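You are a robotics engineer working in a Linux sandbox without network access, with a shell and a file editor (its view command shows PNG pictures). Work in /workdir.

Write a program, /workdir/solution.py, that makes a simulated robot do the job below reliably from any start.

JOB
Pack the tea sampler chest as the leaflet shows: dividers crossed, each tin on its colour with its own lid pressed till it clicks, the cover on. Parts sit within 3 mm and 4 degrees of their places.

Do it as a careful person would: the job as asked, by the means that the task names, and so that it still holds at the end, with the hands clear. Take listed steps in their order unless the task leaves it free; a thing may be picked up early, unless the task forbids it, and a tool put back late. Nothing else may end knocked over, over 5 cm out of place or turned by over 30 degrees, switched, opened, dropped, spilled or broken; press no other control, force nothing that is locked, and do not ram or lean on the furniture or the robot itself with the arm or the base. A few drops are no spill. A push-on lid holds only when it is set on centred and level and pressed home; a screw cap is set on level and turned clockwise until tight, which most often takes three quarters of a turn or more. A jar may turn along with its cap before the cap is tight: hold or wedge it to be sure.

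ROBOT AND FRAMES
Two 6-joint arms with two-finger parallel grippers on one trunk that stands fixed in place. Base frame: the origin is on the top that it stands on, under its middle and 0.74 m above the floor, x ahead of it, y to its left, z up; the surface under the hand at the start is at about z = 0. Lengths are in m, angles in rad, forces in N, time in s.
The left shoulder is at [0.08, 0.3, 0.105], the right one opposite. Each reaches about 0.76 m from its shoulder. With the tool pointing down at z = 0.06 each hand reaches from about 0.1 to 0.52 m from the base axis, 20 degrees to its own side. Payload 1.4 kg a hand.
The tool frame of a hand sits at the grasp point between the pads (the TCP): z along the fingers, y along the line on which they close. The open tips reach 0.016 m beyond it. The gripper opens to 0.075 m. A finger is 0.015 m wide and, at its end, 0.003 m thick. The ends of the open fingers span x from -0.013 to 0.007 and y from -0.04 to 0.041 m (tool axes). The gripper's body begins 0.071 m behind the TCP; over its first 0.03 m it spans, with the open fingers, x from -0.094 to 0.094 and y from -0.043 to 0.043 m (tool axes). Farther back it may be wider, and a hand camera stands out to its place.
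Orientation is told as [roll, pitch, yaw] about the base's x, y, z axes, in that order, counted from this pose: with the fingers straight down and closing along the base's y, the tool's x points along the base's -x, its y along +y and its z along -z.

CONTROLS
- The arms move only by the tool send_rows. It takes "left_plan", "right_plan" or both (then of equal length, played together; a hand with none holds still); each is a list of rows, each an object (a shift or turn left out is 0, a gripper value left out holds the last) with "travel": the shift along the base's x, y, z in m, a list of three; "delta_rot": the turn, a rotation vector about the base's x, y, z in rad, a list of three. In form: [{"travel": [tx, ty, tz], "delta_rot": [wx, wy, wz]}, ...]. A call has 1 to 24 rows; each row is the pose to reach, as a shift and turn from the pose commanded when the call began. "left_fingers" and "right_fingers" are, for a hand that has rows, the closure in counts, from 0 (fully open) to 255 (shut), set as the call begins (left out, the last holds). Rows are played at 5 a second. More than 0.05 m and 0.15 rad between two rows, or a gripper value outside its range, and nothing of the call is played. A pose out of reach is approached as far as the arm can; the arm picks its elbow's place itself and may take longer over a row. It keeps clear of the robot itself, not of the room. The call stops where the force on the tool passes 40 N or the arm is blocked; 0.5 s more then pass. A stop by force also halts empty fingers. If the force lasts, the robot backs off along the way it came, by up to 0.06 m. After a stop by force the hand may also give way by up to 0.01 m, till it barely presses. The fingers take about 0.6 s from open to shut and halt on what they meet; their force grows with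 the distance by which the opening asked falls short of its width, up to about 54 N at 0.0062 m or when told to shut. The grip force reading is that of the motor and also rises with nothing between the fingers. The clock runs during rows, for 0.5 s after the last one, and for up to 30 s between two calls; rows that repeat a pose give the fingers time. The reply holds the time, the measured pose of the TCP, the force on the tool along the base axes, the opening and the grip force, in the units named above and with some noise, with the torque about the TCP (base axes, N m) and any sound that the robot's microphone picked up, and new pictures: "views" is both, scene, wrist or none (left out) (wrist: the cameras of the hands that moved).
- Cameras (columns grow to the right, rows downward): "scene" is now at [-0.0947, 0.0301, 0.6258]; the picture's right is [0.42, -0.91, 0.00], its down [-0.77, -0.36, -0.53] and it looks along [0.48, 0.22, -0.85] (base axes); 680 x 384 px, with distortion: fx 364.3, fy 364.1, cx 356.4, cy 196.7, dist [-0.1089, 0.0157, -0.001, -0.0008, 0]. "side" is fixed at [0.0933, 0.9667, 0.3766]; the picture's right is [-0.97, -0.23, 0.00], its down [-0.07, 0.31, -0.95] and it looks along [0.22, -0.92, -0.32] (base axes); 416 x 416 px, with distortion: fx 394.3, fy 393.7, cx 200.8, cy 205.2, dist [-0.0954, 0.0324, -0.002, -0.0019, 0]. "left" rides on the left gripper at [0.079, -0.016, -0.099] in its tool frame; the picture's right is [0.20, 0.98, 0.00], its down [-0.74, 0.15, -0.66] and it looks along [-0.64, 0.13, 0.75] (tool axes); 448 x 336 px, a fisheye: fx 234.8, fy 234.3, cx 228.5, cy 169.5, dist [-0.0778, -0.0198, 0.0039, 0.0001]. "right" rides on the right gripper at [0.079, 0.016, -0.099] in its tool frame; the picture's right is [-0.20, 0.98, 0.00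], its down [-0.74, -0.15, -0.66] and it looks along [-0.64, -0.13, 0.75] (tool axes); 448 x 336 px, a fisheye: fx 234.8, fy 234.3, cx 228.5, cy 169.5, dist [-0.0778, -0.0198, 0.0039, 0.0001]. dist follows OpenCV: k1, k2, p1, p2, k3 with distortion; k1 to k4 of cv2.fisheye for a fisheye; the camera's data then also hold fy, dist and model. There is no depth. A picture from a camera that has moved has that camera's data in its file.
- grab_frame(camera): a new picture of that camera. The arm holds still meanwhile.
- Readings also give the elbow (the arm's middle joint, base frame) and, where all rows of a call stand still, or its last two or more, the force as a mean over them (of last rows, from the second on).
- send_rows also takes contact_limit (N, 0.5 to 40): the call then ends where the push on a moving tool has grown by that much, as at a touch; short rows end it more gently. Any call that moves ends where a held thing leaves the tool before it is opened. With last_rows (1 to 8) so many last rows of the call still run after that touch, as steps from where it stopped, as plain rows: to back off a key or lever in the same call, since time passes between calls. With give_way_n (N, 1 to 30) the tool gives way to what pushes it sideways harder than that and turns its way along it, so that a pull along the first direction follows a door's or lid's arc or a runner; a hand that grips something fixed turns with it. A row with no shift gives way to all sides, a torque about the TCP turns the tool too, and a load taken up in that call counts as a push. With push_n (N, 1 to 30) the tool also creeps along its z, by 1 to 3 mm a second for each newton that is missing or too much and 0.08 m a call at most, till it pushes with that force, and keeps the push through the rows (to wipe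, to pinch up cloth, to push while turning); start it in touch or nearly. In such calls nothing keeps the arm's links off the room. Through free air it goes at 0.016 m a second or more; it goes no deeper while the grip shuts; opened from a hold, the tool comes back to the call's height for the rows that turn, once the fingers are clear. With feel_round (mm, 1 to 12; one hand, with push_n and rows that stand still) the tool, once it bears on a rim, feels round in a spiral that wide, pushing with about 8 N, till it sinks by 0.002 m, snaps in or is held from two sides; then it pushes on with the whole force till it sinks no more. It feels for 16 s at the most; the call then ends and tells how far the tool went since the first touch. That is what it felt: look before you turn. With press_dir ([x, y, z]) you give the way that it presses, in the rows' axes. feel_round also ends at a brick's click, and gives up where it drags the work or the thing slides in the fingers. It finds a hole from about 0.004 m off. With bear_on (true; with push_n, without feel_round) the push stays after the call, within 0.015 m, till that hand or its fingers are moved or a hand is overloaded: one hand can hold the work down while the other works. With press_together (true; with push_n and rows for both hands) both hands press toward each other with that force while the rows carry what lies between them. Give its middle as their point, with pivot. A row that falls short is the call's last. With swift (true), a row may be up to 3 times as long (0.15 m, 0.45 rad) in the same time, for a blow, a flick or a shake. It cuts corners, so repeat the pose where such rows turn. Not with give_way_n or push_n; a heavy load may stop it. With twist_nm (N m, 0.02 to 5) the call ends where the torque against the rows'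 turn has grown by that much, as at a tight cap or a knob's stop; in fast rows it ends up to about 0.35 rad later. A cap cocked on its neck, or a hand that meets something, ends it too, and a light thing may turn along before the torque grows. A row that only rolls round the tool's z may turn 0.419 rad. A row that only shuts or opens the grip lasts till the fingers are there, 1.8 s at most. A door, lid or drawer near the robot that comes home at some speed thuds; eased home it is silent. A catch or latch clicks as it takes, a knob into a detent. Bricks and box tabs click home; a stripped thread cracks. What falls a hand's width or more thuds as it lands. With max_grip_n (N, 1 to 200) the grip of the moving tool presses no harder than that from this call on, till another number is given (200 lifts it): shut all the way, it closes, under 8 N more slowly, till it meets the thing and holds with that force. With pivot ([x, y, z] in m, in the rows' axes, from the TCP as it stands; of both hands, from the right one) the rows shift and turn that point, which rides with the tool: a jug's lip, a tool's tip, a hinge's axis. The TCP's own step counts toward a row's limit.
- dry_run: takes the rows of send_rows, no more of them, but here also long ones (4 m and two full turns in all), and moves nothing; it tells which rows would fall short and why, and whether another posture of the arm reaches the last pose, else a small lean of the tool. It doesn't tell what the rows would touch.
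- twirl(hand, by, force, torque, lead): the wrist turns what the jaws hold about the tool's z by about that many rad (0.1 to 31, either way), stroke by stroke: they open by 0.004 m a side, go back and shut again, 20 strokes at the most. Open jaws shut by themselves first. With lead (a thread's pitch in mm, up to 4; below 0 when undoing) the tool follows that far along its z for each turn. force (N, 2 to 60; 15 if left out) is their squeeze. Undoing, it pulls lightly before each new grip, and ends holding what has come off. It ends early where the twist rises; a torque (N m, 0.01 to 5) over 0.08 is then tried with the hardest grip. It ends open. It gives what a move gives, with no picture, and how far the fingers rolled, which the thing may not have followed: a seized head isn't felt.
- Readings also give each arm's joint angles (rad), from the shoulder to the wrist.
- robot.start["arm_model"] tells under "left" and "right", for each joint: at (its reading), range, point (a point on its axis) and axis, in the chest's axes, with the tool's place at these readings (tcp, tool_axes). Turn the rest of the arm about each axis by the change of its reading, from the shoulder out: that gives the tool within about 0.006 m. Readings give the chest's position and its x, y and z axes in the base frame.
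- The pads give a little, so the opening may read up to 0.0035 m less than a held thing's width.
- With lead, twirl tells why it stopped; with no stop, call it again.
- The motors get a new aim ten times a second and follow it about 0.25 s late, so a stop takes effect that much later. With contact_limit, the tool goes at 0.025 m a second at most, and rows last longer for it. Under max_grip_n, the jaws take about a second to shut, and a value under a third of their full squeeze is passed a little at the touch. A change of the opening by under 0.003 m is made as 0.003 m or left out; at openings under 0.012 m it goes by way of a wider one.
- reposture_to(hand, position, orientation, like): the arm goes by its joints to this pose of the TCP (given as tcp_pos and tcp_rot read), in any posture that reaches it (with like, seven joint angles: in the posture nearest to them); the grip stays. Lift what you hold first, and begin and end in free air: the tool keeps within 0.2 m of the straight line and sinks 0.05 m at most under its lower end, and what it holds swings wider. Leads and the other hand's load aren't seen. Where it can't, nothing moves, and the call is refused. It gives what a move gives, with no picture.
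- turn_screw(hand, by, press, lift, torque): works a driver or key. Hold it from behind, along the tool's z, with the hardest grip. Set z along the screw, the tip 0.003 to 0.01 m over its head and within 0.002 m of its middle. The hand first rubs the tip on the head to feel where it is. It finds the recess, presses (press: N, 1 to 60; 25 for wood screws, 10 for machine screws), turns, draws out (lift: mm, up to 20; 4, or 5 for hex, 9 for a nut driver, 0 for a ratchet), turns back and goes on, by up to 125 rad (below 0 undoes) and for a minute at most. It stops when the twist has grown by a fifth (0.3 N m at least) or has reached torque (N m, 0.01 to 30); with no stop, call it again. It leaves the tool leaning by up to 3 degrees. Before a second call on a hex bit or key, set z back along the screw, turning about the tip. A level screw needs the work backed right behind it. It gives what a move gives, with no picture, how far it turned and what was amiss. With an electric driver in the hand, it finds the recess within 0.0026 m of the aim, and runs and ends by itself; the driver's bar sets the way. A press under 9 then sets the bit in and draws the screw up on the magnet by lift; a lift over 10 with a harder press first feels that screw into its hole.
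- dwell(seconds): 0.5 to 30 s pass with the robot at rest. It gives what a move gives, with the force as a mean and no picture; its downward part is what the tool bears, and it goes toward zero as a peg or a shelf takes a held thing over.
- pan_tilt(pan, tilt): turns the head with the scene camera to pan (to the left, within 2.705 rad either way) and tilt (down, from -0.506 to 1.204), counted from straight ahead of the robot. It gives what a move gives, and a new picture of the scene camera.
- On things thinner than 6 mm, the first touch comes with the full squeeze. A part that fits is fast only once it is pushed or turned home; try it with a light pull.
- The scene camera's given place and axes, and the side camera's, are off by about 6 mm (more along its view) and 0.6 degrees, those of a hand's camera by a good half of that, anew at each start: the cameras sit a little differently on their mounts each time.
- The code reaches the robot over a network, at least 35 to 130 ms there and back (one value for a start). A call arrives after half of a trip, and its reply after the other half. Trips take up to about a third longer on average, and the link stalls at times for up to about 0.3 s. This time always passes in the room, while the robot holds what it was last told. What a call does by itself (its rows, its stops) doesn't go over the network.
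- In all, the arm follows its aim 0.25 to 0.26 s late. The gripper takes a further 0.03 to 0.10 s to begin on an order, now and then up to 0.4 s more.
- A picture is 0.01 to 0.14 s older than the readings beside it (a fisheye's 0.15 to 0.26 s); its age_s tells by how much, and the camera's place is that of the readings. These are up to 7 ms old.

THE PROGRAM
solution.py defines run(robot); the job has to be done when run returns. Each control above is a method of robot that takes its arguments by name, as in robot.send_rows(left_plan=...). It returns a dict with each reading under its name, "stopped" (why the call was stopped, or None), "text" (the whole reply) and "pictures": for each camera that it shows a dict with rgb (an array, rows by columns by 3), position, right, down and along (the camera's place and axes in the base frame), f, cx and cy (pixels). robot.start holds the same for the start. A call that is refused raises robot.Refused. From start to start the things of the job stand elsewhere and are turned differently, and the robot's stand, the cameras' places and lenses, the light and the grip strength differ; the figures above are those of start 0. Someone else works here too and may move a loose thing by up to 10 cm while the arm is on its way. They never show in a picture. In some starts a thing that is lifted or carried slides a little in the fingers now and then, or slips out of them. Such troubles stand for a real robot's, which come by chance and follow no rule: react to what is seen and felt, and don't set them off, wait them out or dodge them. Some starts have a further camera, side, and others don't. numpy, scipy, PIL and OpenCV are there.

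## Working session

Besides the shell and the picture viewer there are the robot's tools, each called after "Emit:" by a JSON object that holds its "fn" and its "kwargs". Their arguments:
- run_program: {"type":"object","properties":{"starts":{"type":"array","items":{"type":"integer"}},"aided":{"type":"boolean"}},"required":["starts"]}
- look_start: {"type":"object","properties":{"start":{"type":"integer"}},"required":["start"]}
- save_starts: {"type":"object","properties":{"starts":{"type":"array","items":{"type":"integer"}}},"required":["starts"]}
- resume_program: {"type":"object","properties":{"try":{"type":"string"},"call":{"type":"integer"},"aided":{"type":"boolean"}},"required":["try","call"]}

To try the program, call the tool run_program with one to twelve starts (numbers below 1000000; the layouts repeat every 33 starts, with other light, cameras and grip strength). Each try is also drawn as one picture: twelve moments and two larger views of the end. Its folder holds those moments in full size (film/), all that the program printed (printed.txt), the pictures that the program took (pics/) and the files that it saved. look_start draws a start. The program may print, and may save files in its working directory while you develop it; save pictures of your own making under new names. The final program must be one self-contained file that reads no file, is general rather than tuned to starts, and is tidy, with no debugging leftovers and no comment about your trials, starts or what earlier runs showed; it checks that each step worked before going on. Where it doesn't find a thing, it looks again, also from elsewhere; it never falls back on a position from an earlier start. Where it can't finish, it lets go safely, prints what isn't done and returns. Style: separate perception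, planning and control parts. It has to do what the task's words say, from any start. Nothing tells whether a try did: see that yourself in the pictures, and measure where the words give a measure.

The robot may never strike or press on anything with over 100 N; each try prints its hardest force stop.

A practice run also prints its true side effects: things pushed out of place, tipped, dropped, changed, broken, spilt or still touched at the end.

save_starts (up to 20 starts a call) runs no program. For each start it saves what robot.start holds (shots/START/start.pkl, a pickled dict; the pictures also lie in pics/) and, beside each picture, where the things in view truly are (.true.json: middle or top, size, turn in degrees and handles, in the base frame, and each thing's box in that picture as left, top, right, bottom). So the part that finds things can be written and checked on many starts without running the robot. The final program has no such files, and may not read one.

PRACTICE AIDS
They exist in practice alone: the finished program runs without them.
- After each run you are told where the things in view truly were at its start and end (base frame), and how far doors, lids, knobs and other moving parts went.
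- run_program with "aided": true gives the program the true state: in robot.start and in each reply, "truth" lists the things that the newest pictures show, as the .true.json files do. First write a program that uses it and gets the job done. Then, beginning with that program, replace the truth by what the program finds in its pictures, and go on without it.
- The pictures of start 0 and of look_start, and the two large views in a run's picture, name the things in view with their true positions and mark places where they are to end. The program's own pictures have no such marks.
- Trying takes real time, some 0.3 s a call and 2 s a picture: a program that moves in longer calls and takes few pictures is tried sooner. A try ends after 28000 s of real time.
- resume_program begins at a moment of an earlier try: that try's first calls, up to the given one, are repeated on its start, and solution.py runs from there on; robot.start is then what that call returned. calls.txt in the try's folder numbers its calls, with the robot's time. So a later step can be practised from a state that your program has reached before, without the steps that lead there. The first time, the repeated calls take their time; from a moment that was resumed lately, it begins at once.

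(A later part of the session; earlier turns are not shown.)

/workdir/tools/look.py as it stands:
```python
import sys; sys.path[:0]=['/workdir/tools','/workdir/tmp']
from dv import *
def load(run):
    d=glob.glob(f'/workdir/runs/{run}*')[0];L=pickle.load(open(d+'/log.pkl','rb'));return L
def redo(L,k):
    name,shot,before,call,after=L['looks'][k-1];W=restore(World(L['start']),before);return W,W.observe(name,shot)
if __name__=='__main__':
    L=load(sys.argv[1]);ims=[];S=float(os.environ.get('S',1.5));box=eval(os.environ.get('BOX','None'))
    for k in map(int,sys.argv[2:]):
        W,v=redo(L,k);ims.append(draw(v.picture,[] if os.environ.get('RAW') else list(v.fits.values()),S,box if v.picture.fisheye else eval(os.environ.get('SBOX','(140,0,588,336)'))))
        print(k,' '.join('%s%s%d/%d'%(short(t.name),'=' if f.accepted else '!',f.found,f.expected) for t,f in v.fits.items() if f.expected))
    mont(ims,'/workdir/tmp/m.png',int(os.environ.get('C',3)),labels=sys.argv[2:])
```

Emit:
{"fn": "run_program", "kwargs": {"starts": [102,103,104,105,106,107,108,109,110,111,112,113], "aided": true}}

```text
start 102: the program ran to its end; ended at 501 s after 370 calls; force stops 0; side effects: none; picture: runs/041_start102/film.png
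truly, at the start (base frame, m): sampler chest middle [0.333, -0.156, 0.021], turned -110.0 degrees; dark divider middle [0.138, 0.009, 0.025], turned -100.0 degrees; pale divider middle [0.189, -0.001, 0.025], turned -100.0 degrees; red tea tin middle [0.154, -0.15, 0.029], turned -18.0 degrees; yellow tea tin middle [0.166, -0.239, 0.029], turned 105.0 degrees; green tea tin middle [0.261, -0.351, 0.029], turned 143.0 degrees; blue tea tin middle [0.386, -0.438, 0.029], turned -3.0 degrees; chest cover middle [0.399, 0.091, 0.035], turned -89.0 degrees; red tin lid middle [0.454, -0.308, 0.008], turned 166.0 degrees; yellow tin lid middle [0.371, -0.532, 0.008], turned 92.0 degrees; green tin lid middle [0.066, -0.51, 0.008], turned 155.0 degrees; blue tin lid middle [0.28, -0.446, 0.008], turned 75.0 degrees; leaflet middle [0.62, -0.15, 0.133], turned -91.0 degrees; divider block middle [0.163, 0.004, 0.01], turned -100.0 degrees
truly, at the end (base frame, m): sampler chest middle [0.333, -0.156, 0.021], turned -110.0 degrees; dark divider middle [0.333, -0.156, 0.025], turned -110.0 degrees; pale divider middle [0.334, -0.156, 0.025], turned 160.0 degrees; red tea tin middle [0.372, -0.136, 0.037], turned 8.0 degrees; yellow tea tin middle [0.351, -0.197, 0.037], turned 161.0 degrees; green tea tin middle [0.315, -0.114, 0.037], turned 153.0 degrees; blue tea tin middle [0.292, -0.177, 0.037], turned 37.0 degrees; chest cover middle [0.333, -0.157, 0.065], turned -110.0 degrees; red tin lid middle [0.372, -0.136, 0.063], turned -168.0 degrees; yellow tin lid middle [0.351, -0.197, 0.063], turned 147.0 degrees; green tin lid middle [0.315, -0.114, 0.063], turned -106.0 degrees; blue tin lid middle [0.292, -0.177, 0.063], turned 129.0 degrees; divider block middle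 [0.163, 0.004, 0.01], turned -100.0 degrees; leaflet middle [0.62, -0.15, 0.133], turned -91.0 degrees
tins off r 1.1 y 0.4 g 0.8 b 1.2
calls 369 looks 134 cpu 42 t 500.4

start 103: the program ran to its end; ended at 538 s after 382 calls; force stops 0; side effects: none; picture: runs/041_start103/film.png
truly, at the start (base frame, m): sampler chest middle [0.285, 0.113, 0.021], turned -86.0 degrees; dark divider middle [0.171, 0.279, 0.025], turned -88.0 degrees; pale divider middle [0.223, 0.281, 0.025], turned -88.0 degrees; red tea tin middle [0.352, -0.053, 0.029], turned -29.0 degrees; yellow tea tin middle [0.402, -0.141, 0.029], turned -156.0 degrees; green tea tin middle [0.151, -0.042, 0.029], turned -91.0 degrees; blue tea tin middle [0.011, -0.131, 0.029], turned 159.0 degrees; chest cover middle [0.335, 0.344, 0.035], turned -90.0 degrees; red tin lid middle [0.078, 0.118, 0.008], turned 124.0 degrees; yellow tin lid middle [0.213, -0.119, 0.008], turned 83.0 degrees; green tin lid middle [0.428, -0.24, 0.008], turned 109.0 degrees; blue tin lid middle [0.333, -0.31, 0.008], turned 176.0 degrees; divider block middle [0.197, 0.28, 0.01], turned -88.0 degrees; leaflet middle [0.572, 0.061, 0.133], turned -93.0 degrees
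truly, at the end (base frame, m): sampler chest middle [0.284, 0.113, 0.021], turned -86.0 degrees; dark divider middle [0.284, 0.113, 0.025], turned -86.0 degrees; pale divider middle [0.284, 0.113, 0.025], turned 4.0 degrees; red tea tin middle [0.312, 0.147, 0.037], turned 5.0 degrees; yellow tea tin middle [0.317, 0.083, 0.037], turned -122.0 degrees; green tea tin middle [0.251, 0.143, 0.037], turned -26.0 degrees; blue tea tin middle [0.255, 0.078, 0.037], turned 134.0 degrees; chest cover middle [0.283, 0.113, 0.065], turned -86.0 degrees; red tin lid middle [0.312, 0.147, 0.063], turned 144.0 degrees; yellow tin lid middle [0.317, 0.083, 0.063], turned 117.0 degrees; green tin lid middle [0.251, 0.143, 0.063], turned 129.0 degrees; blue tin lid middle [0.255, 0.078, 0.063], turned -135.0 degrees; divider block middle [0.195, 0.28, 0.01], turned -88.0 degrees
tins off r 0.9 y 0.5 g 0.5 b 0.6
calls 381 looks 128 cpu 45 t 537.6

start 104: the program ran to its end; ended at 527 s after 383 calls; force stops 0; side effects: none; picture: runs/041_start104/film.png
truly, at the start (base frame, m): sampler chest middle [0.308, 0.068, 0.021], turned -78.0 degrees; dark divider middle [0.21, 0.237, 0.025], turned -60.0 degrees; pale divider middle [0.255, 0.263, 0.025], turned -60.0 degrees; red tea tin middle [0.301, -0.081, 0.029], turned 43.0 degrees; yellow tea tin middle [0.472, 0.085, 0.029], turned 47.0 degrees; green tea tin middle [0.324, -0.199, 0.029], turned 112.0 degrees; blue tea tin middle [0.095, -0.125, 0.029], turned 88.0 degrees; chest cover middle [0.405, 0.308, 0.035], turned 102.0 degrees; red tin lid middle [0.406, -0.156, 0.008], turned -82.0 degrees; yellow tin lid middle [0.168, 0.073, 0.008], turned 157.0 degrees; green tin lid middle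 [0.234, -0.178, 0.008], turned 99.0 degrees; blue tin lid middle [0.191, -0.349, 0.008], turned 164.0 degrees; divider block middle [0.232, 0.25, 0.01], turned -60.0 degrees; leaflet middle [0.629, 0.044, 0.133], turned -88.0 degrees
truly, at the end (base frame, m): sampler chest middle [0.308, 0.068, 0.021], turned -79.0 degrees; dark divider middle [0.308, 0.068, 0.025], turned -79.0 degrees; pale divider middle [0.308, 0.068, 0.025], turned 12.0 degrees; red tea tin middle [0.332, 0.106, 0.037], turned 56.0 degrees; yellow tea tin middle [0.345, 0.042, 0.037], turned 29.0 degrees; green tea tin middle [0.271, 0.094, 0.037], turned 121.0 degrees; blue tea tin middle [0.284, 0.029, 0.037], turned 85.0 degrees; chest cover middle [0.308, 0.068, 0.065], turned 101.0 degrees; red tin lid middle [0.332, 0.106, 0.063], turned -56.0 degrees; yellow tin lid middle [0.345, 0.042, 0.063], turned 138.0 degrees; green tin lid middle [0.271, 0.094, 0.063], turned 110.0 degrees; blue tin lid middle [0.284, 0.029, 0.063], turned 11.0 degrees; divider block middle [0.232, 0.251, 0.01], turned -59.0 degrees
tins off r 0.1 y 0.6 g 0.6 b 1.0
calls 382 looks 131 cpu 46 t 526.6

start 105: the program ran to its end; ended at 562 s after 402 calls; force stops 0; side effects: none; picture: runs/041_start105/film.png
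truly, at the start (base frame, m): sampler chest middle [0.208, 0.174, 0.021], turned -92.0 degrees; dark divider middle [0.199, 0.363, 0.025], turned -115.0 degrees; pale divider middle [0.246, 0.341, 0.025], turned -115.0 degrees; red tea tin middle [0.276, -0.008, 0.029], turned -101.0 degrees; yellow tea tin middle [0.29, -0.19, 0.029], turned 180.0 degrees; green tea tin middle [0.372, -0.034, 0.029], turned 86.0 degrees; blue tea tin middle [0.176, -0.16, 0.029], turned 107.0 degrees; chest cover middle [0.387, 0.386, 0.035], turned -86.0 degrees; red tin lid middle [0.386, 0.156, 0.008], turned 73.0 degrees; yellow tin lid middle [0.136, 0.024, 0.008], turned -4.0 degrees; green tin lid middle [0.412, -0.166, 0.008], turned -30.0 degrees; blue tin lid middle [0.384, 0.048, 0.008], turned 115.0 degrees; divider block middle [0.222, 0.352, 0.01], turned -115.0 degrees; leaflet middle [0.587, 0.18, 0.133], turned -91.0 degrees
truly, at the end (base frame, m): sampler chest middle [0.208, 0.174, 0.021], turned -92.0 degrees; dark divider middle [0.208, 0.174, 0.025], turned 88.0 degrees; pale divider middle [0.207, 0.174, 0.025], turned 178.0 degrees; red tea tin middle [0.24, 0.205, 0.037], turned -59.0 degrees; yellow tea tin middle [0.238, 0.139, 0.037], turned -140.0 degrees; green tea tin middle [0.178, 0.208, 0.037], turned 129.0 degrees; blue tea tin middle [0.176, 0.143, 0.037], turned 120.0 degrees; chest cover middle [0.207, 0.174, 0.065], turned -92.0 degrees; red tin lid middle [0.24, 0.205, 0.063], turned 55.0 degrees; yellow tin lid middle [0.238, 0.139, 0.063], turned 23.0 degrees; green tin lid middle [0.178, 0.208, 0.063], turned -2.0 degrees; blue tin lid middle [0.176, 0.143, 0.063], turned 112.0 degrees; divider block middle [0.218, 0.353, 0.01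], turned -115.0 degrees
tins off r 0.7 y 1.3 g 0.5 b 0.7
calls 401 looks 132 cpu 46 t 561.4

start 106: the program ran to its end; ended at 550 s after 406 calls; force stops 0; side effects: none; picture: runs/041_start106/film.png
truly, at the start (base frame, m): sampler chest middle [0.328, 0.217, 0.021], turned -6.0 degrees; dark divider middle [0.159, 0.408, 0.025], turned -104.0 degrees; pale divider middle [0.209, 0.395, 0.025], turned -104.0 degrees; red tea tin middle [0.538, -0.073, 0.029], turned -53.0 degrees; yellow tea tin middle [0.136, 0.217, 0.029], turned 36.0 degrees; green tea tin middle [0.384, -0.165, 0.029], turned 143.0 degrees; blue tea tin middle [0.273, -0.235, 0.029], turned 41.0 degrees; chest cover middle [0.339, 0.422, 0.035], turned -79.0 degrees; red tin lid middle [0.123, 0.084, 0.008], turned -123.0 degrees; yellow tin lid middle [0.126, -0.038, 0.008], turned 150.0 degrees; green tin lid middle [0.254, -0.091, 0.008], turned -89.0 degrees; blue tin lid middle [0.41, 0.006, 0.008], turned 63.0 degrees; leaflet middle [0.562, 0.283, 0.133], turned -87.0 degrees; divider block middle [0.184, 0.401, 0.01], turned -104.0 degrees
truly, at the end (base frame, m): sampler chest middle [0.327, 0.217, 0.021], turned -7.0 degrees; dark divider middle [0.327, 0.217, 0.025], turned 174.0 degrees; pale divider middle [0.327, 0.217, 0.025], turned 84.0 degrees; red tea tin middle [0.297, 0.251, 0.037], turned -30.0 degrees; yellow tea tin middle [0.364, 0.244, 0.037], turned 44.0 degrees; green tea tin middle [0.291, 0.19, 0.037], turned -179.0 degrees; blue tea tin middle [0.356, 0.184, 0.037], turned 109.0 degrees; chest cover middle [0.326, 0.218, 0.065], turned 173.0 degrees; red tin lid middle [0.297, 0.251, 0.063], turned -9.0 degrees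; yellow tin lid middle [0.364, 0.244, 0.063], turned -97.0 degrees; green tin lid middle [0.291, 0.19, 0.063], turned -80.0 degrees; blue tin lid middle [0.356, 0.184, 0.063], turned 57.0 degrees; divider block middle [0.181, 0.402, 0.01], turned -104.0 degrees
The blue tin: the right arm cannot get down to it.
tins off r 1.3 y 0.9 g 0.5 b 1.5
calls 405 looks 141 cpu 47 t 549.5

start 107: the program ran to its end; ended at 547 s after 395 calls; force stops 0; side effects: none; picture: runs/041_start107/film.png
truly, at the start (base frame, m): sampler chest middle [0.317, 0.211, 0.021], turned -89.0 degrees; dark divider middle [0.229, 0.446, 0.025], turned -91.0 degrees; pale divider middle [0.281, 0.445, 0.025], turned -91.0 degrees; red tea tin middle [0.048, -0.102, 0.029], turned -59.0 degrees; yellow tea tin middle [0.236, 0.031, 0.029], turned -7.0 degrees; green tea tin middle [0.154, 0.315, 0.029], turned 64.0 degrees; blue tea tin middle [0.34, -0.273, 0.029], turned -21.0 degrees; chest cover middle [0.401, 0.44, 0.035], turned 100.0 degrees; red tin lid middle [0.445, -0.153, 0.008], turned 119.0 degrees; yellow tin lid middle [0.259, -0.086, 0.008], turned -106.0 degrees; green tin lid middle [0.346, 0.012, 0.008], turned 175.0 degrees; blue tin lid middle [0.458, 0.258, 0.008], turned 102.0 degrees; divider block middle [0.255, 0.445, 0.01], turned -91.0 degrees; leaflet middle [0.627, 0.248, 0.133], turned -89.0 degrees
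truly, at the end (base frame, m): sampler chest middle [0.318, 0.211, 0.021], turned -89.0 degrees; dark divider middle [0.317, 0.211, 0.025], turned 91.0 degrees; pale divider middle [0.317, 0.211, 0.025], turned -178.0 degrees; red tea tin middle [0.348, 0.244, 0.037], turned -44.0 degrees; yellow tea tin middle [0.349, 0.179, 0.037], turned -37.0 degrees; green tea tin middle [0.286, 0.243, 0.037], turned -115.0 degrees; blue tea tin middle [0.286, 0.177, 0.037], turned -19.0 degrees; chest cover middle [0.317, 0.212, 0.065], turned 91.0 degrees; red tin lid middle [0.348, 0.244, 0.063], turned 136.0 degrees; yellow tin lid middle [0.349, 0.179, 0.063], turned -90.0 degrees; green tin lid middle [0.286, 0.243, 0.063], turned -110.0 degrees; blue tin lid middle [0.286, 0.177, 0.063], turned 88.0 degrees; divider block middle [0.251, 0.445, 0.01], turned -91.0 degrees
The blue tin: stopped in row 5 (right hand): the held thing left the tool; the commanded pose is now the measured one.
tins off r 0.3 y 0.4 g 0.7 b 2.0
calls 394 looks 139 cpu 60 t 546.7

start 108: the program ran to its end; ended at 541 s after 394 calls; force stops 0; side effects: none; picture: runs/041_start108/film.png
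truly, at the start (base frame, m): sampler chest middle [0.221, 0.033, 0.021], turned 164.0 degrees; dark divider middle [0.214, 0.253, 0.025], turned -114.0 degrees; pale divider middle [0.262, 0.231, 0.025], turned -114.0 degrees; red tea tin middle [0.197, -0.136, 0.029], turned 55.0 degrees; yellow tea tin middle [0.439, -0.109, 0.029], turned -59.0 degrees; green tea tin middle [0.231, -0.371, 0.029], turned -25.0 degrees; blue tea tin middle [0.399, 0.084, 0.029], turned 133.0 degrees; chest cover middle [0.388, 0.242, 0.035], turned 88.0 degrees; red tin lid middle [0.304, -0.175, 0.008], turned 56.0 degrees; yellow tin lid middle [0.569, -0.169, 0.008], turned -131.0 degrees; green tin lid middle [0.173, -0.274, 0.008], turned -86.0 degrees; blue tin lid middle [0.474, -0.22, 0.008], turned -24.0 degrees; divider block middle [0.238, 0.242, 0.01], turned -114.0 degrees; leaflet middle [0.627, 0.145, 0.133], turned -87.0 degrees
truly, at the end (base frame, m): sampler chest middle [0.222, 0.033, 0.021], turned 164.0 degrees; dark divider middle [0.221, 0.032, 0.025], turned 164.0 degrees; pale divider middle [0.221, 0.032, 0.025], turned -106.0 degrees; yellow tea tin middle [0.182, 0.012, 0.037], turned -60.0 degrees; green tea tin middle [0.261, 0.052, 0.037], turned 64.0 degrees; blue tea tin middle [0.198, 0.071, 0.037], turned 102.0 degrees; chest cover middle [0.221, 0.032, 0.065], turned -16.0 degrees; red tin lid middle [0.245, -0.006, 0.063], turned 55.0 degrees; yellow tin lid middle [0.182, 0.012, 0.063], turned -27.0 degrees; green tin lid middle [0.261, 0.052, 0.063], turned -27.0 degrees; blue tin lid middle [0.198, 0.071, 0.063], turned 81.0 degrees; divider block middle [0.234, 0.244, 0.01], turned -114.0 degrees
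tins off r 0.4 y 0.5 g 1.8 b 1.2
calls 393 looks 133 cpu 47 t 540.8

start 109: the program ran to its end; ended at 559 s after 396 calls; force stops 0; side effects: none; picture: runs/041_start109/film.png
truly, at the start (base frame, m): sampler chest middle [0.292, 0.25, 0.021], turned 130.0 degrees; dark divider middle [0.17, 0.466, 0.025], turned -92.0 degrees; pale divider middle [0.222, 0.464, 0.025], turned -92.0 degrees; red tea tin middle [0.322, 0.009, 0.029], turned -96.0 degrees; yellow tea tin middle [0.274, 0.094, 0.029], turned 64.0 degrees; green tea tin middle [0.361, -0.119, 0.029], turned -64.0 degrees; blue tea tin middle [0.205, -0.09, 0.029], turned 1.0 degrees; chest cover middle [0.386, 0.471, 0.035], turned -95.0 degrees; red tin lid middle [0.452, 0.106, 0.008], turned 5.0 degrees; yellow tin lid middle [0.245, -0.218, 0.008], turned -47.0 degrees; green tin lid middle [0.137, 0.141, 0.008], turned -99.0 degrees; blue tin lid middle [0.437, 0.023, 0.008], turned -100.0 degrees; leaflet middle [0.595, 0.367, 0.133], turned -92.0 degrees; divider block middle [0.196, 0.465, 0.01], turned -92.0 degrees
truly, at the end (base frame, m): sampler chest middle [0.292, 0.25, 0.021], turned 130.0 degrees; dark divider middle [0.292, 0.25, 0.025], turned 130.0 degrees; pale divider middle [0.292, 0.25, 0.025], turned -140.0 degrees; red tea tin middle [0.289, 0.205, 0.037], turned -86.0 degrees; yellow tea tin middle [0.247, 0.255, 0.037], turned 74.0 degrees; green tea tin middle [0.336, 0.244, 0.037], turned 20.0 degrees; blue tea tin middle [0.294, 0.295, 0.037], turned 70.0 degrees; chest cover middle [0.292, 0.249, 0.065], turned -51.0 degrees; red tin lid middle [0.289, 0.205, 0.063], turned 29.0 degrees; yellow tin lid middle [0.247, 0.255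, 0.063], turned -23.0 degrees; green tin lid middle [0.336, 0.244, 0.063], turned -74.0 degrees; blue tin lid middle [0.294, 0.295, 0.063], turned -75.0 degrees; divider block middle [0.194, 0.464, 0.01], turned -92.0 degrees
tins off r 0.5 y 0.5 g 0.9 b 0.5
calls 395 looks 135 cpu 45 t 558.7

start 110: the program ran to its end; ended at 674 s after 485 calls; force stops 0; side effects: none; picture: runs/041_start110/film.png
truly, at the start (base frame, m): sampler chest middle [0.349, 0.141, 0.021], turned -69.0 degrees; dark divider middle [0.23, 0.351, 0.025], turned -98.0 degrees; pale divider middle [0.281, 0.343, 0.025], turned -98.0 degrees; red tea tin middle [0.29, -0.121, 0.029], turned -139.0 degrees; yellow tea tin middle [0.147, 0.19, 0.029], turned -150.0 degrees; green tea tin middle [0.183, -0.258, 0.029], turned -138.0 degrees; blue tea tin middle [0.158, -0.009, 0.029], turned 155.0 degrees; chest cover middle [0.388, 0.392, 0.035], turned -90.0 degrees; red tin lid middle [0.481, -0.154, 0.008], turned -14.0 degrees; yellow tin lid middle [0.348, -0.24, 0.008], turned 75.0 degrees; green tin lid middle [0.371, -0.028, 0.008], turned 50.0 degrees; blue tin lid middle [0.154, 0.083, 0.008], turned -166.0 degrees; divider block middle [0.255, 0.347, 0.01], turned -98.0 degrees; leaflet middle [0.616, 0.157, 0.133], turned -83.0 degrees
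truly, at the end (base frame, m): sampler chest middle [0.349, 0.141, 0.021], turned -69.0 degrees; dark divider middle [0.349, 0.141, 0.025], turned 111.0 degrees; pale divider middle [0.349, 0.142, 0.025], turned -159.0 degrees; red tea tin middle [0.367, 0.184, 0.037], turned -73.0 degrees; yellow tea tin middle [0.389, 0.122, 0.037], turned -95.0 degrees; green tea tin middle [0.308, 0.161, 0.037], turned 3.0 degrees; blue tea tin middle [0.332, 0.1, 0.037], turned -139.0 degrees; chest cover middle [0.348, 0.141, 0.065], turned 111.0 degrees; red tin lid middle [0.367, 0.184, 0.063], turned 52.0 degrees; yellow tin lid middle [0.389, 0.122, 0.063], turned 126.0 degrees; green tin lid middle [0.308, 0.161, 0.063], turned 72.0 degrees; blue tin lid middle [0.332, 0.1, 0.063], turned 140.0 degrees; divider block middle [0.251, 0.347, 0.01], turned -98.0 degrees
The yellow tin: stopped in row 5 (left hand): the held thing left the tool; the commanded pose is now the measured one.
The cover: stopped in row 6 (left hand): the held thing left the tool; the commanded pose is now the measured one.
tins off r 1.7 y 0.7 g 0.7 b 0.6
calls 484 looks 157 cpu 51 t 673.5

start 111: the program ran to its end; ended at 577 s after 396 calls; force stops 0; side effects: none; picture: runs/041_start111/film.png
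truly, at the start (base frame, m): sampler chest middle [0.198, 0.055, 0.021], turned 120.0 degrees; dark divider middle [0.218, 0.256, 0.025], turned -107.0 degrees; pale divider middle [0.268, 0.241, 0.025], turned -107.0 degrees; red tea tin middle [0.459, -0.036, 0.029], turned 70.0 degrees; yellow tea tin middle [0.386, 0.137, 0.029], turned -90.0 degrees; green tea tin middle [0.462, -0.158, 0.029], turned -21.0 degrees; blue tea tin middle [0.358, -0.049, 0.029], turned 34.0 degrees; chest cover middle [0.417, 0.279, 0.035], turned -85.0 degrees; red tin lid middle [0.249, -0.339, 0.008], turned 175.0 degrees; yellow tin lid middle [0.442, -0.334, 0.008], turned -68.0 degrees; green tin lid middle [0.238, -0.219, 0.008], turned 39.0 degrees; blue tin lid middle [0.226, -0.106, 0.008], turned 52.0 degrees; divider block middle [0.243, 0.249, 0.01], turned -107.0 degrees; leaflet middle [0.628, 0.154, 0.133], turned -93.0 degrees
truly, at the end (base frame, m): sampler chest middle [0.198, 0.055, 0.021], turned 120.0 degrees; dark divider middle [0.197, 0.054, 0.025], turned 120.0 degrees; pale divider middle [0.198, 0.055, 0.025], turned 30.0 degrees; red tea tin middle [0.187, 0.011, 0.037], turned 99.0 degrees; yellow tea tin middle [0.155, 0.068, 0.037], turned -121.0 degrees; green tea tin middle [0.241, 0.041, 0.037], turned 8.0 degrees; blue tea tin middle [0.208, 0.097, 0.037], turned 77.0 degrees; chest cover middle [0.197, 0.056, 0.065], turned -60.0 degrees; red tin lid middle [0.187, 0.011, 0.063], turned -67.0 degrees; yellow tin lid middle [0.155, 0.068, 0.063], turned 7.0 degrees; green tin lid middle [0.241, 0.041, 0.063], turned 114.0 degrees; blue tin lid middle [0.208, 0.097, 0.063], turned 82.0 degrees; divider block middle [0.239, 0.25, 0.01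], turned -107.0 degrees
tins off r 0.8 y 0.0 g 1.0 b 1.8
calls 395 looks 134 cpu 45 t 577.0

start 112: the program ran to its end; ended at 586 s after 422 calls; force stops 0; side effects: none; picture: runs/041_start112/film.png
truly, at the start (base frame, m): sampler chest middle [0.339, 0.162, 0.021], turned -86.0 degrees; dark divider middle [0.22, 0.35, 0.025], turned -96.0 degrees; pale divider middle [0.271, 0.344, 0.025], turned -96.0 degrees; red tea tin middle [0.066, -0.11, 0.029], turned -148.0 degrees; yellow tea tin middle [0.286, -0.033, 0.029], turned -24.0 degrees; green tea tin middle [0.186, 0.172, 0.029], turned -121.0 degrees; blue tea tin middle [0.457, -0.12, 0.029], turned -12.0 degrees; chest cover middle [0.401, 0.362, 0.035], turned -100.0 degrees; red tin lid middle [0.177, 0.075, 0.008], turned 163.0 degrees; yellow tin lid middle [0.275, -0.155, 0.008], turned 170.0 degrees; green tin lid middle [0.259, -0.252, 0.008], turned -65.0 degrees; blue tin lid middle [0.451, -0.012, 0.008], turned -89.0 degrees; divider block middle [0.246, 0.347, 0.01], turned -96.0 degrees; leaflet middle [0.612, 0.227, 0.133], turned -90.0 degrees
truly, at the end (base frame, m): sampler chest middle [0.339, 0.162, 0.021], turned -86.0 degrees; dark divider middle [0.339, 0.162, 0.025], turned 94.0 degrees; pale divider middle [0.339, 0.162, 0.025], turned -176.0 degrees; red tea tin middle [0.367, 0.196, 0.037], turned -50.0 degrees; yellow tea tin middle [0.372, 0.133, 0.037], turned -35.0 degrees; green tea tin middle [0.306, 0.192, 0.037], turned -116.0 degrees; blue tea tin middle [0.311, 0.127, 0.037], turned 8.0 degrees; chest cover middle [0.34, 0.162, 0.065], turned -86.0 degrees; red tin lid middle [0.367, 0.196, 0.063], turned -178.0 degrees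; yellow tin lid middle [0.372, 0.133, 0.063], turned -170.0 degrees; green tin lid middle [0.306, 0.192, 0.063], turned -1.0 degrees; blue tin lid middle [0.311, 0.127, 0.063], turned -70.0 degrees; divider block middle [0.241, 0.347, 0.01], turned -96.0 degrees
The green lid: the right arm cannot get down to it.
tins off r 0.9 y 1.5 g 0.5 b 0.4
calls 421 looks 135 cpu 45 t 585.8

start 113: the program ran to its end; ended at 552 s after 401 calls; force stops 0; side effects: none; picture: runs/041_start113/film.png
truly, at the start (base frame, m): sampler chest middle [0.38, 0.172, 0.021], turned 85.0 degrees; dark divider middle [0.167, 0.364, 0.025], turned -89.0 degrees; pale divider middle [0.219, 0.365, 0.025], turned -89.0 degrees; red tea tin middle [0.342, -0.081, 0.029], turned -152.0 degrees; yellow tea tin middle [0.254, -0.187, 0.029], turned 131.0 degrees; green tea tin middle [0.144, -0.072, 0.029], turned -87.0 degrees; blue tea tin middle [0.19, 0.034, 0.029], turned 154.0 degrees; chest cover middle [0.406, 0.391, 0.035], turned -100.0 degrees; red tin lid middle [0.159, 0.154, 0.008], turned -107.0 degrees; yellow tin lid middle [0.136, -0.185, 0.008], turned -140.0 degrees; green tin lid middle [0.502, -0.165, 0.008], turned 118.0 degrees; blue tin lid middle [0.456, -0.053, 0.008], turned 66.0 degrees; divider block middle [0.193, 0.365, 0.01], turned -89.0 degrees; leaflet middle [0.631, 0.109, 0.133], turned -93.0 degrees
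truly, at the end (base frame, m): sampler chest middle [0.38, 0.172, 0.021], turned 85.0 degrees; dark divider middle [0.38, 0.173, 0.025], turned 85.0 degrees; pale divider middle [0.38, 0.172, 0.025], turned 176.0 degrees; red tea tin middle [0.344, 0.143, 0.037], turned -109.0 degrees; yellow tea tin middle [0.352, 0.207, 0.037], turned 170.0 degrees; green tea tin middle [0.407, 0.137, 0.037], turned -31.0 degrees; blue tea tin middle [0.412, 0.201, 0.037], turned -121.0 degrees; chest cover middle [0.38, 0.173, 0.065], turned -95.0 degrees; red tin lid middle [0.344, 0.143, 0.063], turned -125.0 degrees; yellow tin lid middle [0.352, 0.207, 0.063], turned -84.0 degrees; green tin lid middle [0.407, 0.137, 0.063], turned 159.0 degrees; blue tin lid middle [0.412, 0.201, 0.063], turned 62.0 degrees; divider block middle [0.189, 0.364, 0.01], turned -88.0 degrees
tins off r 2.7 y 0.4 g 0.8 b 1.8
calls 400 looks 141 cpu 43 t 551.6
```

```bash
cd /workdir; python3 tmp/t1.py '040*' '041*'; grep -v ' home \|push' runs/041_start113/notes.txt | grep -A32 'red tin right\|red tin left\|red lid right\|red lid left' | grep -v 'look scene' | cut -c1-150 | sed 's/ cov=[0-9/]*//; s/ blo=[0-9/]*//' | head -70
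```

```text
040_start100 red 0 T[-0.3 -1.9] E[-0.1 -1.2] 1 T[-0.3 -0.9] E[-0.1 -1. ] 2 T[-0.3 -1.9] E[-0.4 -1.7] 3 T[-0.3 -1.9] E[ 0.2 -2.1]
040_start94 yellow 0 T[-2.  -0.1] E[-1.3 -0. ] 1 T[-2.  -0.1] E[-1.3  0.3] 2 T[-2.  -0.1] E[-1.4 -0. ] 3 T[-2.  -0.1] E[-1.3 -0.2]
040_start97 red 0 T[1.3 1.7] E[0.6 1.5] 1 T[1.3 1.7] E[0.8 1.1] 2 T[1.3 1.7] E[1.1 1.1] 3 T[1.3 1.7] E[0.9 0.8]
040_start97 green 0 T[-0.7 -0.9] E[-1.6 -1.5] 0 T[1.1 0.4] E[ 0.6 -0.4] 1 T[ 0.3 -0.7] E[0.8 0.1] 2 T[ 1.3 -0.6] E[ 1.4 -0.3] 3 T[ 1.3 -0.6] E[ 1.3 -0.8]
041_start107 blue 0 T[ 0.7 -0.8] E[ 0.3 -1.2] 1 T[ 0.7 -1.8] E[-0.2 -1.5] 2 T[ 0.7 -1.8] E[-0.  -1.6] 3 T[ 0.7 -1.8] E[ 0.2 -1.2]
041_start108 green 0 T[-0.2  0.5] E[0.4 0.9] 1 T[0.5 1.7] E[1.  1.4] 2 T[0.5 1.7] E[0.5 1.9] 3 T[0.5 1.7] E[0.3 1.4]
041_start113 red 0 T[0.8 1.6] E[0.1 1.1] 1 T[0.9 0.6] E[0.5 1.3] 2 T[0.8 1.6] E[0.8 1.5] 3 T[0.7 2.6] E[1.2 1.9]
95
true rms [[0.71 0.8  0.72 0.73]
 [0.67 0.66 0.7  0.73]] 
est rms [[0.66 0.71 0.73 0.65]
 [0.6  0.72 0.81 0.71]] 
err rms [[0.47 0.53 0.47 0.46]
 [0.47 0.52 0.57 0.58]] 
moves [[0.54 0.47 0.15]
 [0.51 0.41 0.23]]
red [0.31 0.07] [0.08 0.39] [0.7  0.92]
yellow [-0.21  0.17] [-0.03  0.43] [0.77 0.44]
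green [0.04 0.04] [-0.08  0.05] [0.57 0.7 ]
blue [-0.08  0.02] [-0.13  0.15] [0.78 0.73]
[88/35] red tin left 20 2.4 seat [ 0.  0. 42.] 0 0
[91/37]       look left rt=117/120 yt=122/131 bl=79/88 yl=42/48 gl=62/68
[94/38]       look left rt=115/125 yt=127/132 bl=82/88 yl=26/30 gl=49/54
[96/39]       look left rt=124/127 yt=129/134 bl=83/88 gl=44/47
[96/39]   grip miss [ 0.  -0.1 -2.1  0.1  0.1 -0. ]
[99/40]       look left rt=116/133 yt=126/131 bl=82/90 yl=40/45 gl=36/43
[99/40]       truth rt [ 1.3 -0.4  0.1] yaw 0 tilt 0/0
[102/42]       look left che=376/393 rt=89/106 bl=87/93 gl=90/96
[102/42]       truth rt [ 0.8 -0.1 -0.3] yaw 0 tilt 0/0
[105/43]       look left che=314/348 rt=98/115 bl=88/93 gl=89/94
[105/43]       truth rt [ 1.  -0.8 -0.1] yaw 0 tilt 0/0
[109/44]       look left che=302/339 rt=99/113 bl=86/93 gl=89/94
[109/44]       truth rt [ 0.8 -0.2 -0.3] yaw 0 tilt 0/0
[109/44]   aim [ 0.6  0.6 37.4] [-0.   1.  36.7 -0.   0.1 -0. ]
[110/44]   lower 26 [-0.8  1.4 25.3  0.   0.2 -0. ]
[111/44]   lower 4 [-1.4  1.8  3.   0.   0.2  0. ]
[113/45]       look left che=304/328 rt=61/80 bl=88/93 gl=92/96
[113/45]       truth rt [ 0.4 -0.3  0.1] yaw 0 tilt 0/0
[113/45]   set [-0.4 -0.3  0.8] [-0.4 -0.1  0.1 -0.1  0.  -0.2]
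[113/45]   down [-0.4 -0.1  0.1 -0.1  0.  -0.2]
[117/46]       look left che=329/392 rt=73/90 bl=86/93 gl=89/94
[117/46]   left [-1.1  0.2  0.   0.   0.  -0. ] False
[117/46] yellow tin left 30 4.1 seat [ 0.  0. 42.] 0 0
[120/48]       look left yt=117/123 yl=67/72 gl=73/79
[123/49]       look left yt=121/128 yl=83/94 gl=69/70
[125/50]       look left yt=124/131 yl=90/95 gl=53/55
[125/50]   grip miss [ 0.3  0.4 -3.9  0.2  0.2 -0. ]
[128/51]       look left yt=120/132 yl=62/66 gl=86/93
[128/51]       truth yt [ 1.  -1.4  0.4] yaw 0 tilt 0/0
--
[204/79] red lid left 20 0.7 seat [0.  0.  6.5] 0 0
[207/81]       look left che=212/228 rl=82/92 rt=47/53 gt=32/34 yl=95/95 bl=92/96 gl=43/47
[210/82]       look left che=135/138 rl=80/91 rt=28/29 yl=89/89 bl=78/81 gl=22/23
[212/83]       look left che=89/97 rl=89/93 yl=80/80 bl=43/43
[213/83]   grip miss [ 0.4 -0.4 -0.8  0.3  0.  -0.3]
[216/84]       look left che=173/189 rl=81/86 rt=29/33 yt=27/36 gt=14/16 yl=95/95 bl=61/65
[216/84]       truth rl [ 1.3 -0.2 -0.2] yaw 0 tilt 0/0
[219/86]       look left che=191/208 yt=102/107 rl=83/85 rt=58/67 bt=68/82 gt=31/40 bl=43/44 yl=41/44
[219/86]       truth rl [ 0.5 -1.  -0.3] yaw 0 tilt 1/1
[222/87]       look left che=195/209 yt=100/108 rt=52/61 rl=83/86 bt=74/83 gt=32/43 bl=40/43 yl=40/40
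[222/87]       truth rl [-0.1 -0.3 -0.2] yaw 0 tilt 0/0
[226/88]       look left che=196/211 yt=93/107 rt=43/51 rl=85/86 bt=71/82 gt=37/42 bl=40/43 yl=32/35
[226/88]       truth rl [ 0.4 -0.3 -0.1] yaw 0 tilt 0/0
[226/88]   aim [-0.1 -0.4 11.5] [-0.1 -0.1 11.8  0.2  0.2 -0. ]
[227/88]   lower 2 [-0.3  0.   3.8  0.2  0.2 -0. ]
[228/88]   lower -3 [ 0.2 -0.2  0.5  0.2  0.  -0. ]
[228/88]   down [ 0.2 -0.2  0.5  0.2  0.  -0. ]
[232/89]       look left che=190/207 yt=91/109 rl=63/84 bt=71/83 gt=59/65 bl=55/57 yl=41/43 gl=28/33
[232/89]   left [ 0.  -0.   1.1  0.1  0.1  0. ] False
[235/90]       look left che=236/268 yt=92/111 rl=56/68 gt=50/60 bt=68/86 bl=87/94 gl=91/95
[242/90]       TEXT heard: snap
[245/91]       look left che=233/269 yt=93/111 rl=52/68 gt=54/62 bt=68/87 bl=88/94 gl=90/95
[245/91]   pressed True [-1.4  0.9  0. ] [ 0.   0.  47.8]
[245/91] yellow lid left 30 2.4 seat [0.  0.  6.5] 0 0
[248/93]       look left yl=84/92
[251/94]       look left yl=90/94
[253/95]       look left yl=92/94
[255/95]   grip miss [-0.2 -1.1 -1.1 -0.2  0.4  0. ]
[258/96]       look left yl=49/52
[258/96]       truth yl [ 1.1 -1.1  1.2] yaw 0 tilt 0/1
```

Emit:
{"fn": "run_program", "kwargs": {"starts": [218,251,284,317,350,383], "aided": true}}

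```text
start 218: the program ran to its end; ended at 1170 s after 813 calls; force stops 0; side effects: none; picture: runs/042_start218/film.png
truly, at the start (base frame, m): sampler chest middle [0.517, -0.004, 0.021], turned -156.0 degrees; dark divider middle [0.722, 0.171, 0.025], turned -175.0 degrees; pale divider middle [0.726, 0.119, 0.025], turned -175.0 degrees; red tea tin middle [0.116, -0.032, 0.029], turned 168.0 degrees; yellow tea tin middle [0.273, -0.276, 0.029], turned -27.0 degrees; green tea tin middle [0.317, 0.031, 0.029], turned 164.0 degrees; blue tea tin middle [0.354, 0.281, 0.029], turned -76.0 degrees; chest cover middle [0.768, -0.101, 0.035], turned -158.0 degrees; red tin lid middle [0.345, -0.058, 0.008], turned 16.0 degrees; yellow tin lid middle [0.216, -0.035, 0.008], turned -33.0 degrees; green tin lid middle [0.289, -0.171, 0.008], turned -51.0 degrees; blue tin lid middle [0.224, 0.086, 0.008], turned -2.0 degrees; leaflet middle [0.588, -0.346, 0.133], turned 179.0 degrees; divider block middle [0.724, 0.145, 0.01], turned -175.0 degrees
truly, at the end (base frame, m): sampler chest middle [0.513, -0.002, 0.021], turned -155.0 degrees; dark divider middle [0.512, -0.002, 0.025], turned -155.0 degrees; pale divider middle [0.512, -0.002, 0.025], turned 115.0 degrees; red tea tin middle [0.555, -0.015, 0.037], turned 118.0 degrees; yellow tea tin middle [0.495, -0.044, 0.037], turned -19.0 degrees; green tea tin middle [0.529, 0.039, 0.037], turned 174.0 degrees; blue tea tin middle [0.469, 0.012, 0.037], turned -93.0 degrees; chest cover middle [0.513, -0.001, 0.065], turned -155.0 degrees; red tin lid middle [0.555, -0.015, 0.063], turned 40.0 degrees; yellow tin lid middle [0.495, -0.044, 0.063], turned -24.0 degrees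; green tin lid middle [0.529, 0.039, 0.063], turned -11.0 degrees; blue tin lid middle [0.469, 0.012, 0.063], turned 22.0 degrees; leaflet middle [0.588, -0.346, 0.133], turned 179.0 degrees
The pale divider: it does not go in.
The red lid: stopped in row 3 (right hand): the arm was blocked (hand on something outside); the commanded pose is now the measured one.
tins off r 1.2 y 1.3 g 1.0 b 1.3
calls 812 looks 255 cpu 94 t 1170.0

start 251: the program ran to its end; ended at 1025 s after 718 calls; force stops 0; side effects: none; picture: runs/042_start251/film.png
truly, at the start (base frame, m): sampler chest middle [0.517, -0.004, 0.021], turned -156.0 degrees; dark divider middle [0.722, 0.171, 0.025], turned -175.0 degrees; pale divider middle [0.726, 0.119, 0.025], turned -175.0 degrees; red tea tin middle [0.116, -0.032, 0.029], turned 168.0 degrees; yellow tea tin middle [0.273, -0.276, 0.029], turned -27.0 degrees; green tea tin middle [0.317, 0.031, 0.029], turned 164.0 degrees; blue tea tin middle [0.354, 0.281, 0.029], turned -76.0 degrees; chest cover middle [0.768, -0.101, 0.035], turned -158.0 degrees; red tin lid middle [0.345, -0.058, 0.008], turned 16.0 degrees; yellow tin lid middle [0.216, -0.035, 0.008], turned -33.0 degrees; green tin lid middle [0.289, -0.171, 0.008], turned -51.0 degrees; blue tin lid middle [0.224, 0.086, 0.008], turned -2.0 degrees; leaflet middle [0.588, -0.346, 0.133], turned 179.0 degrees; divider block middle [0.724, 0.145, 0.01], turned -175.0 degrees
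truly, at the end (base frame, m): sampler chest middle [0.517, -0.003, 0.021], turned -156.0 degrees; dark divider middle [0.517, -0.003, 0.025], turned -156.0 degrees; pale divider middle [0.517, -0.004, 0.025], turned 114.0 degrees; red tea tin middle [0.559, -0.019, 0.037], turned 118.0 degrees; yellow tea tin middle [0.5, -0.045, 0.037], turned 13.0 degrees; green tea tin middle [0.533, 0.039, 0.037], turned 173.0 degrees; blue tea tin middle [0.473, 0.012, 0.037], turned -97.0 degrees; chest cover middle [0.517, -0.002, 0.065], turned -156.0 degrees; red tin lid middle [0.559, -0.019, 0.063], turned 40.0 degrees; yellow tin lid middle [0.5, -0.045, 0.063], turned -39.0 degrees; green tin lid middle [0.533, 0.039, 0.063], turned -12.0 degrees; blue tin lid middle [0.473, 0.012, 0.063], turned 22.0 degrees; leaflet middle [0.588, -0.346, 0.133], turned 179.0 degrees
The pale divider: the left arm fell short.
The pale divider: the fingers did not get round it.
The pale divider: the left arm fell short.
tins off r 1.3 y 0.7 g 1.5 b 1.6
calls 717 looks 225 cpu 81 t 1024.8

start 284: the program ran to its end; ended at 918 s after 592 calls; force stops 0; side effects: none; picture: runs/042_start284/film.png
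truly, at the start (base frame, m): sampler chest middle [0.517, -0.004, 0.021], turned -156.0 degrees; dark divider middle [0.722, 0.171, 0.025], turned -175.0 degrees; pale divider middle [0.726, 0.119, 0.025], turned -175.0 degrees; red tea tin middle [0.116, -0.032, 0.029], turned 168.0 degrees; yellow tea tin middle [0.273, -0.276, 0.029], turned -27.0 degrees; green tea tin middle [0.317, 0.031, 0.029], turned 164.0 degrees; blue tea tin middle [0.354, 0.281, 0.029], turned -76.0 degrees; chest cover middle [0.768, -0.101, 0.035], turned -158.0 degrees; red tin lid middle [0.345, -0.058, 0.008], turned 16.0 degrees; yellow tin lid middle [0.216, -0.035, 0.008], turned -33.0 degrees; green tin lid middle [0.289, -0.171, 0.008], turned -51.0 degrees; blue tin lid middle [0.224, 0.086, 0.008], turned -2.0 degrees; leaflet middle [0.588, -0.346, 0.133], turned 179.0 degrees; divider block middle [0.724, 0.145, 0.01], turned -175.0 degrees
truly, at the end (base frame, m): sampler chest middle [0.517, -0.004, 0.021], turned -156.0 degrees; dark divider middle [0.516, -0.003, 0.025], turned -156.0 degrees; pale divider middle [0.516, -0.004, 0.025], turned 114.0 degrees; red tea tin middle [0.558, -0.018, 0.037], turned 117.0 degrees; yellow tea tin middle [0.499, -0.045, 0.037], turned 12.0 degrees; green tea tin middle [0.533, 0.038, 0.037], turned 173.0 degrees; blue tea tin middle [0.474, 0.012, 0.037], turned -97.0 degrees; chest cover middle [0.516, -0.003, 0.065], turned -156.0 degrees; red tin lid middle [0.558, -0.018, 0.063], turned 35.0 degrees; yellow tin lid middle [0.499, -0.045, 0.063], turned -25.0 degrees; green tin lid middle [0.533, 0.038, 0.063], turned -11.0 degrees; blue tin lid middle [0.474, 0.012, 0.063], turned 22.0 degrees; leaflet middle [0.588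, -0.346, 0.133], turned 179.0 degrees
The red lid: stopped in row 3 (right hand): the arm was blocked (hand on something outside); the commanded pose is now the measured one.
The red lid: stopped in row 3 (left hand): the arm was blocked (hand on something outside); the commanded pose is now the measured one.
The red lid: stopped in row 3 (right hand): the arm was blocked (hand on something outside); the commanded pose is now the measured one.
The red lid: stopped in row 3 (left hand): the arm was blocked (hand on something outside); the commanded pose is now the measured one.
The red lid: stopped in row 3 (right hand): the arm was blocked (hand on something outside); the commanded pose is now the measured one.
The red tin: no arm can move it.
The red tin: no arm can move it.
The red tin: no arm can move it.
The red tin: no arm can move it.
The red tin: no arm can move it.
The red tin: no arm can move it.
The red tin: no arm can move it.
The red tin: no arm can move it.
Not done: the red tin.
tins off r 1.6 y 0.7 g 1.5 b 1.4
calls 591 looks 161 cpu 104 t 918.2

start 317: the program ran to its end; ended at 820 s after 570 calls; force stops 0; side effects: none; picture: runs/042_start317/film.png
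truly, at the start (base frame, m): sampler chest middle [0.517, -0.004, 0.021], turned -156.0 degrees; dark divider middle [0.722, 0.171, 0.025], turned -175.0 degrees; pale divider middle [0.726, 0.119, 0.025], turned -175.0 degrees; red tea tin middle [0.116, -0.032, 0.029], turned 168.0 degrees; yellow tea tin middle [0.273, -0.276, 0.029], turned -27.0 degrees; green tea tin middle [0.317, 0.031, 0.029], turned 164.0 degrees; blue tea tin middle [0.354, 0.281, 0.029], turned -76.0 degrees; chest cover middle [0.768, -0.101, 0.035], turned -158.0 degrees; red tin lid middle [0.345, -0.058, 0.008], turned 16.0 degrees; yellow tin lid middle [0.216, -0.035, 0.008], turned -33.0 degrees; green tin lid middle [0.289, -0.171, 0.008], turned -51.0 degrees; blue tin lid middle [0.224, 0.086, 0.008], turned -2.0 degrees; leaflet middle [0.588, -0.346, 0.133], turned 179.0 degrees; divider block middle [0.724, 0.145, 0.01], turned -175.0 degrees
truly, at the end (base frame, m): sampler chest middle [0.517, -0.003, 0.021], turned -156.0 degrees; dark divider middle [0.517, -0.004, 0.025], turned -156.0 degrees; pale divider middle [0.517, -0.004, 0.025], turned 114.0 degrees; red tea tin middle [0.559, -0.019, 0.037], turned 118.0 degrees; yellow tea tin middle [0.5, -0.046, 0.037], turned 12.0 degrees; green tea tin middle [0.533, 0.039, 0.037], turned 173.0 degrees; blue tea tin middle [0.474, 0.012, 0.037], turned -95.0 degrees; chest cover middle [0.516, -0.003, 0.065], turned -156.0 degrees; red tin lid middle [0.559, -0.019, 0.063], turned 41.0 degrees; yellow tin lid middle [0.5, -0.046, 0.063], turned -24.0 degrees; green tin lid middle [0.533, 0.039, 0.063], turned -12.0 degrees; blue tin lid middle [0.474, 0.012, 0.063], turned -8.0 degrees; leaflet middle [0.588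, -0.346, 0.133], turned 179.0 degrees
The red lid: stopped in row 3 (right hand): the arm was blocked (hand on something outside); the commanded pose is now the measured one.
The green lid: stopped in row 2 (left hand): the arm was blocked (hand on something outside); the commanded pose is now the measured one.
The blue lid: the fingers did not get round it.
tins off r 1.3 y 1.6 g 1.5 b 0.6
calls 569 looks 186 cpu 75 t 819.5

start 350: the program ran to its end; ended at 703 s after 494 calls; force stops 0; side effects: none; picture: runs/042_start350/film.png
truly, at the start (base frame, m): sampler chest middle [0.517, -0.004, 0.021], turned -156.0 degrees; dark divider middle [0.722, 0.171, 0.025], turned -175.0 degrees; pale divider middle [0.726, 0.119, 0.025], turned -175.0 degrees; red tea tin middle [0.116, -0.032, 0.029], turned 168.0 degrees; yellow tea tin middle [0.273, -0.276, 0.029], turned -27.0 degrees; green tea tin middle [0.317, 0.031, 0.029], turned 164.0 degrees; blue tea tin middle [0.354, 0.281, 0.029], turned -76.0 degrees; chest cover middle [0.768, -0.101, 0.035], turned -158.0 degrees; red tin lid middle [0.345, -0.058, 0.008], turned 16.0 degrees; yellow tin lid middle [0.216, -0.035, 0.008], turned -33.0 degrees; green tin lid middle [0.289, -0.171, 0.008], turned -51.0 degrees; blue tin lid middle [0.224, 0.086, 0.008], turned -2.0 degrees; leaflet middle [0.588, -0.346, 0.133], turned 179.0 degrees; divider block middle [0.724, 0.145, 0.01], turned -175.0 degrees
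truly, at the end (base frame, m): sampler chest middle [0.517, -0.003, 0.021], turned -156.0 degrees; dark divider middle [0.517, -0.004, 0.025], turned -156.0 degrees; pale divider middle [0.517, -0.003, 0.025], turned 114.0 degrees; red tea tin middle [0.558, -0.019, 0.037], turned 118.0 degrees; yellow tea tin middle [0.499, -0.045, 0.037], turned 39.0 degrees; green tea tin middle [0.534, 0.039, 0.037], turned 174.0 degrees; blue tea tin middle [0.473, 0.011, 0.037], turned -96.0 degrees; chest cover middle [0.516, -0.003, 0.065], turned -155.0 degrees; red tin lid middle [0.558, -0.019, 0.063], turned 40.0 degrees; yellow tin lid middle [0.499, -0.045, 0.063], turned -24.0 degrees; green tin lid middle [0.534, 0.039, 0.063], turned -11.0 degrees; blue tin lid middle [0.473, 0.011, 0.063], turned 22.0 degrees; leaflet middle [0.588, -0.346, 0.133], turned 179.0 degrees
The cover: the fingers did not get round it.
The cover: the right arm fell short.
tins off r 1.9 y 0.8 g 0.7 b 1.8
calls 493 looks 162 cpu 67 t 702.7

start 383: the program ran to its end; ended at 786 s after 556 calls; force stops 0; side effects: none; picture: runs/042_start383/film.png
truly, at the start (base frame, m): sampler chest middle [0.517, -0.004, 0.021], turned -156.0 degrees; dark divider middle [0.722, 0.171, 0.025], turned -175.0 degrees; pale divider middle [0.726, 0.119, 0.025], turned -175.0 degrees; red tea tin middle [0.116, -0.032, 0.029], turned 168.0 degrees; yellow tea tin middle [0.273, -0.276, 0.029], turned -27.0 degrees; green tea tin middle [0.317, 0.031, 0.029], turned 164.0 degrees; blue tea tin middle [0.354, 0.281, 0.029], turned -76.0 degrees; chest cover middle [0.768, -0.101, 0.035], turned -158.0 degrees; red tin lid middle [0.345, -0.058, 0.008], turned 16.0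 degrees; yellow tin lid middle [0.216, -0.035, 0.008], turned -33.0 degrees; green tin lid middle [0.289, -0.171, 0.008], turned -51.0 degrees; blue tin lid middle [0.224, 0.086, 0.008], turned -2.0 degrees; leaflet middle [0.588, -0.346, 0.133], turned 179.0 degrees; divider block middle [0.724, 0.145, 0.01], turned -175.0 degrees
truly, at the end (base frame, m): sampler chest middle [0.517, -0.002, 0.021], turned -156.0 degrees; dark divider middle [0.517, -0.002, 0.025], turned -156.0 degrees; pale divider middle [0.517, -0.002, 0.025], turned 114.0 degrees; red tea tin middle [0.559, -0.018, 0.037], turned 117.0 degrees; yellow tea tin middle [0.498, -0.044, 0.037], turned 27.0 degrees; green tea tin middle [0.534, 0.04, 0.037], turned 174.0 degrees; blue tea tin middle [0.474, 0.012, 0.037], turned -97.0 degrees; chest cover middle [0.517, -0.003, 0.065], turned -156.0 degrees; red tin lid middle [0.559, -0.018, 0.063], turned 40.0 degrees; yellow tin lid middle [0.498, -0.044, 0.063], turned -25.0 degrees; green tin lid middle [0.534, 0.04, 0.063], turned -11.0 degrees; blue tin lid middle [0.474, 0.012, 0.063], turned 21.0 degrees; leaflet middle [0.588, -0.346, 0.133], turned 179.0 degrees
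tins off r 1.3 y 1.7 g 0.7 b 1.0
calls 555 looks 175 cpu 71 t 785.4
```

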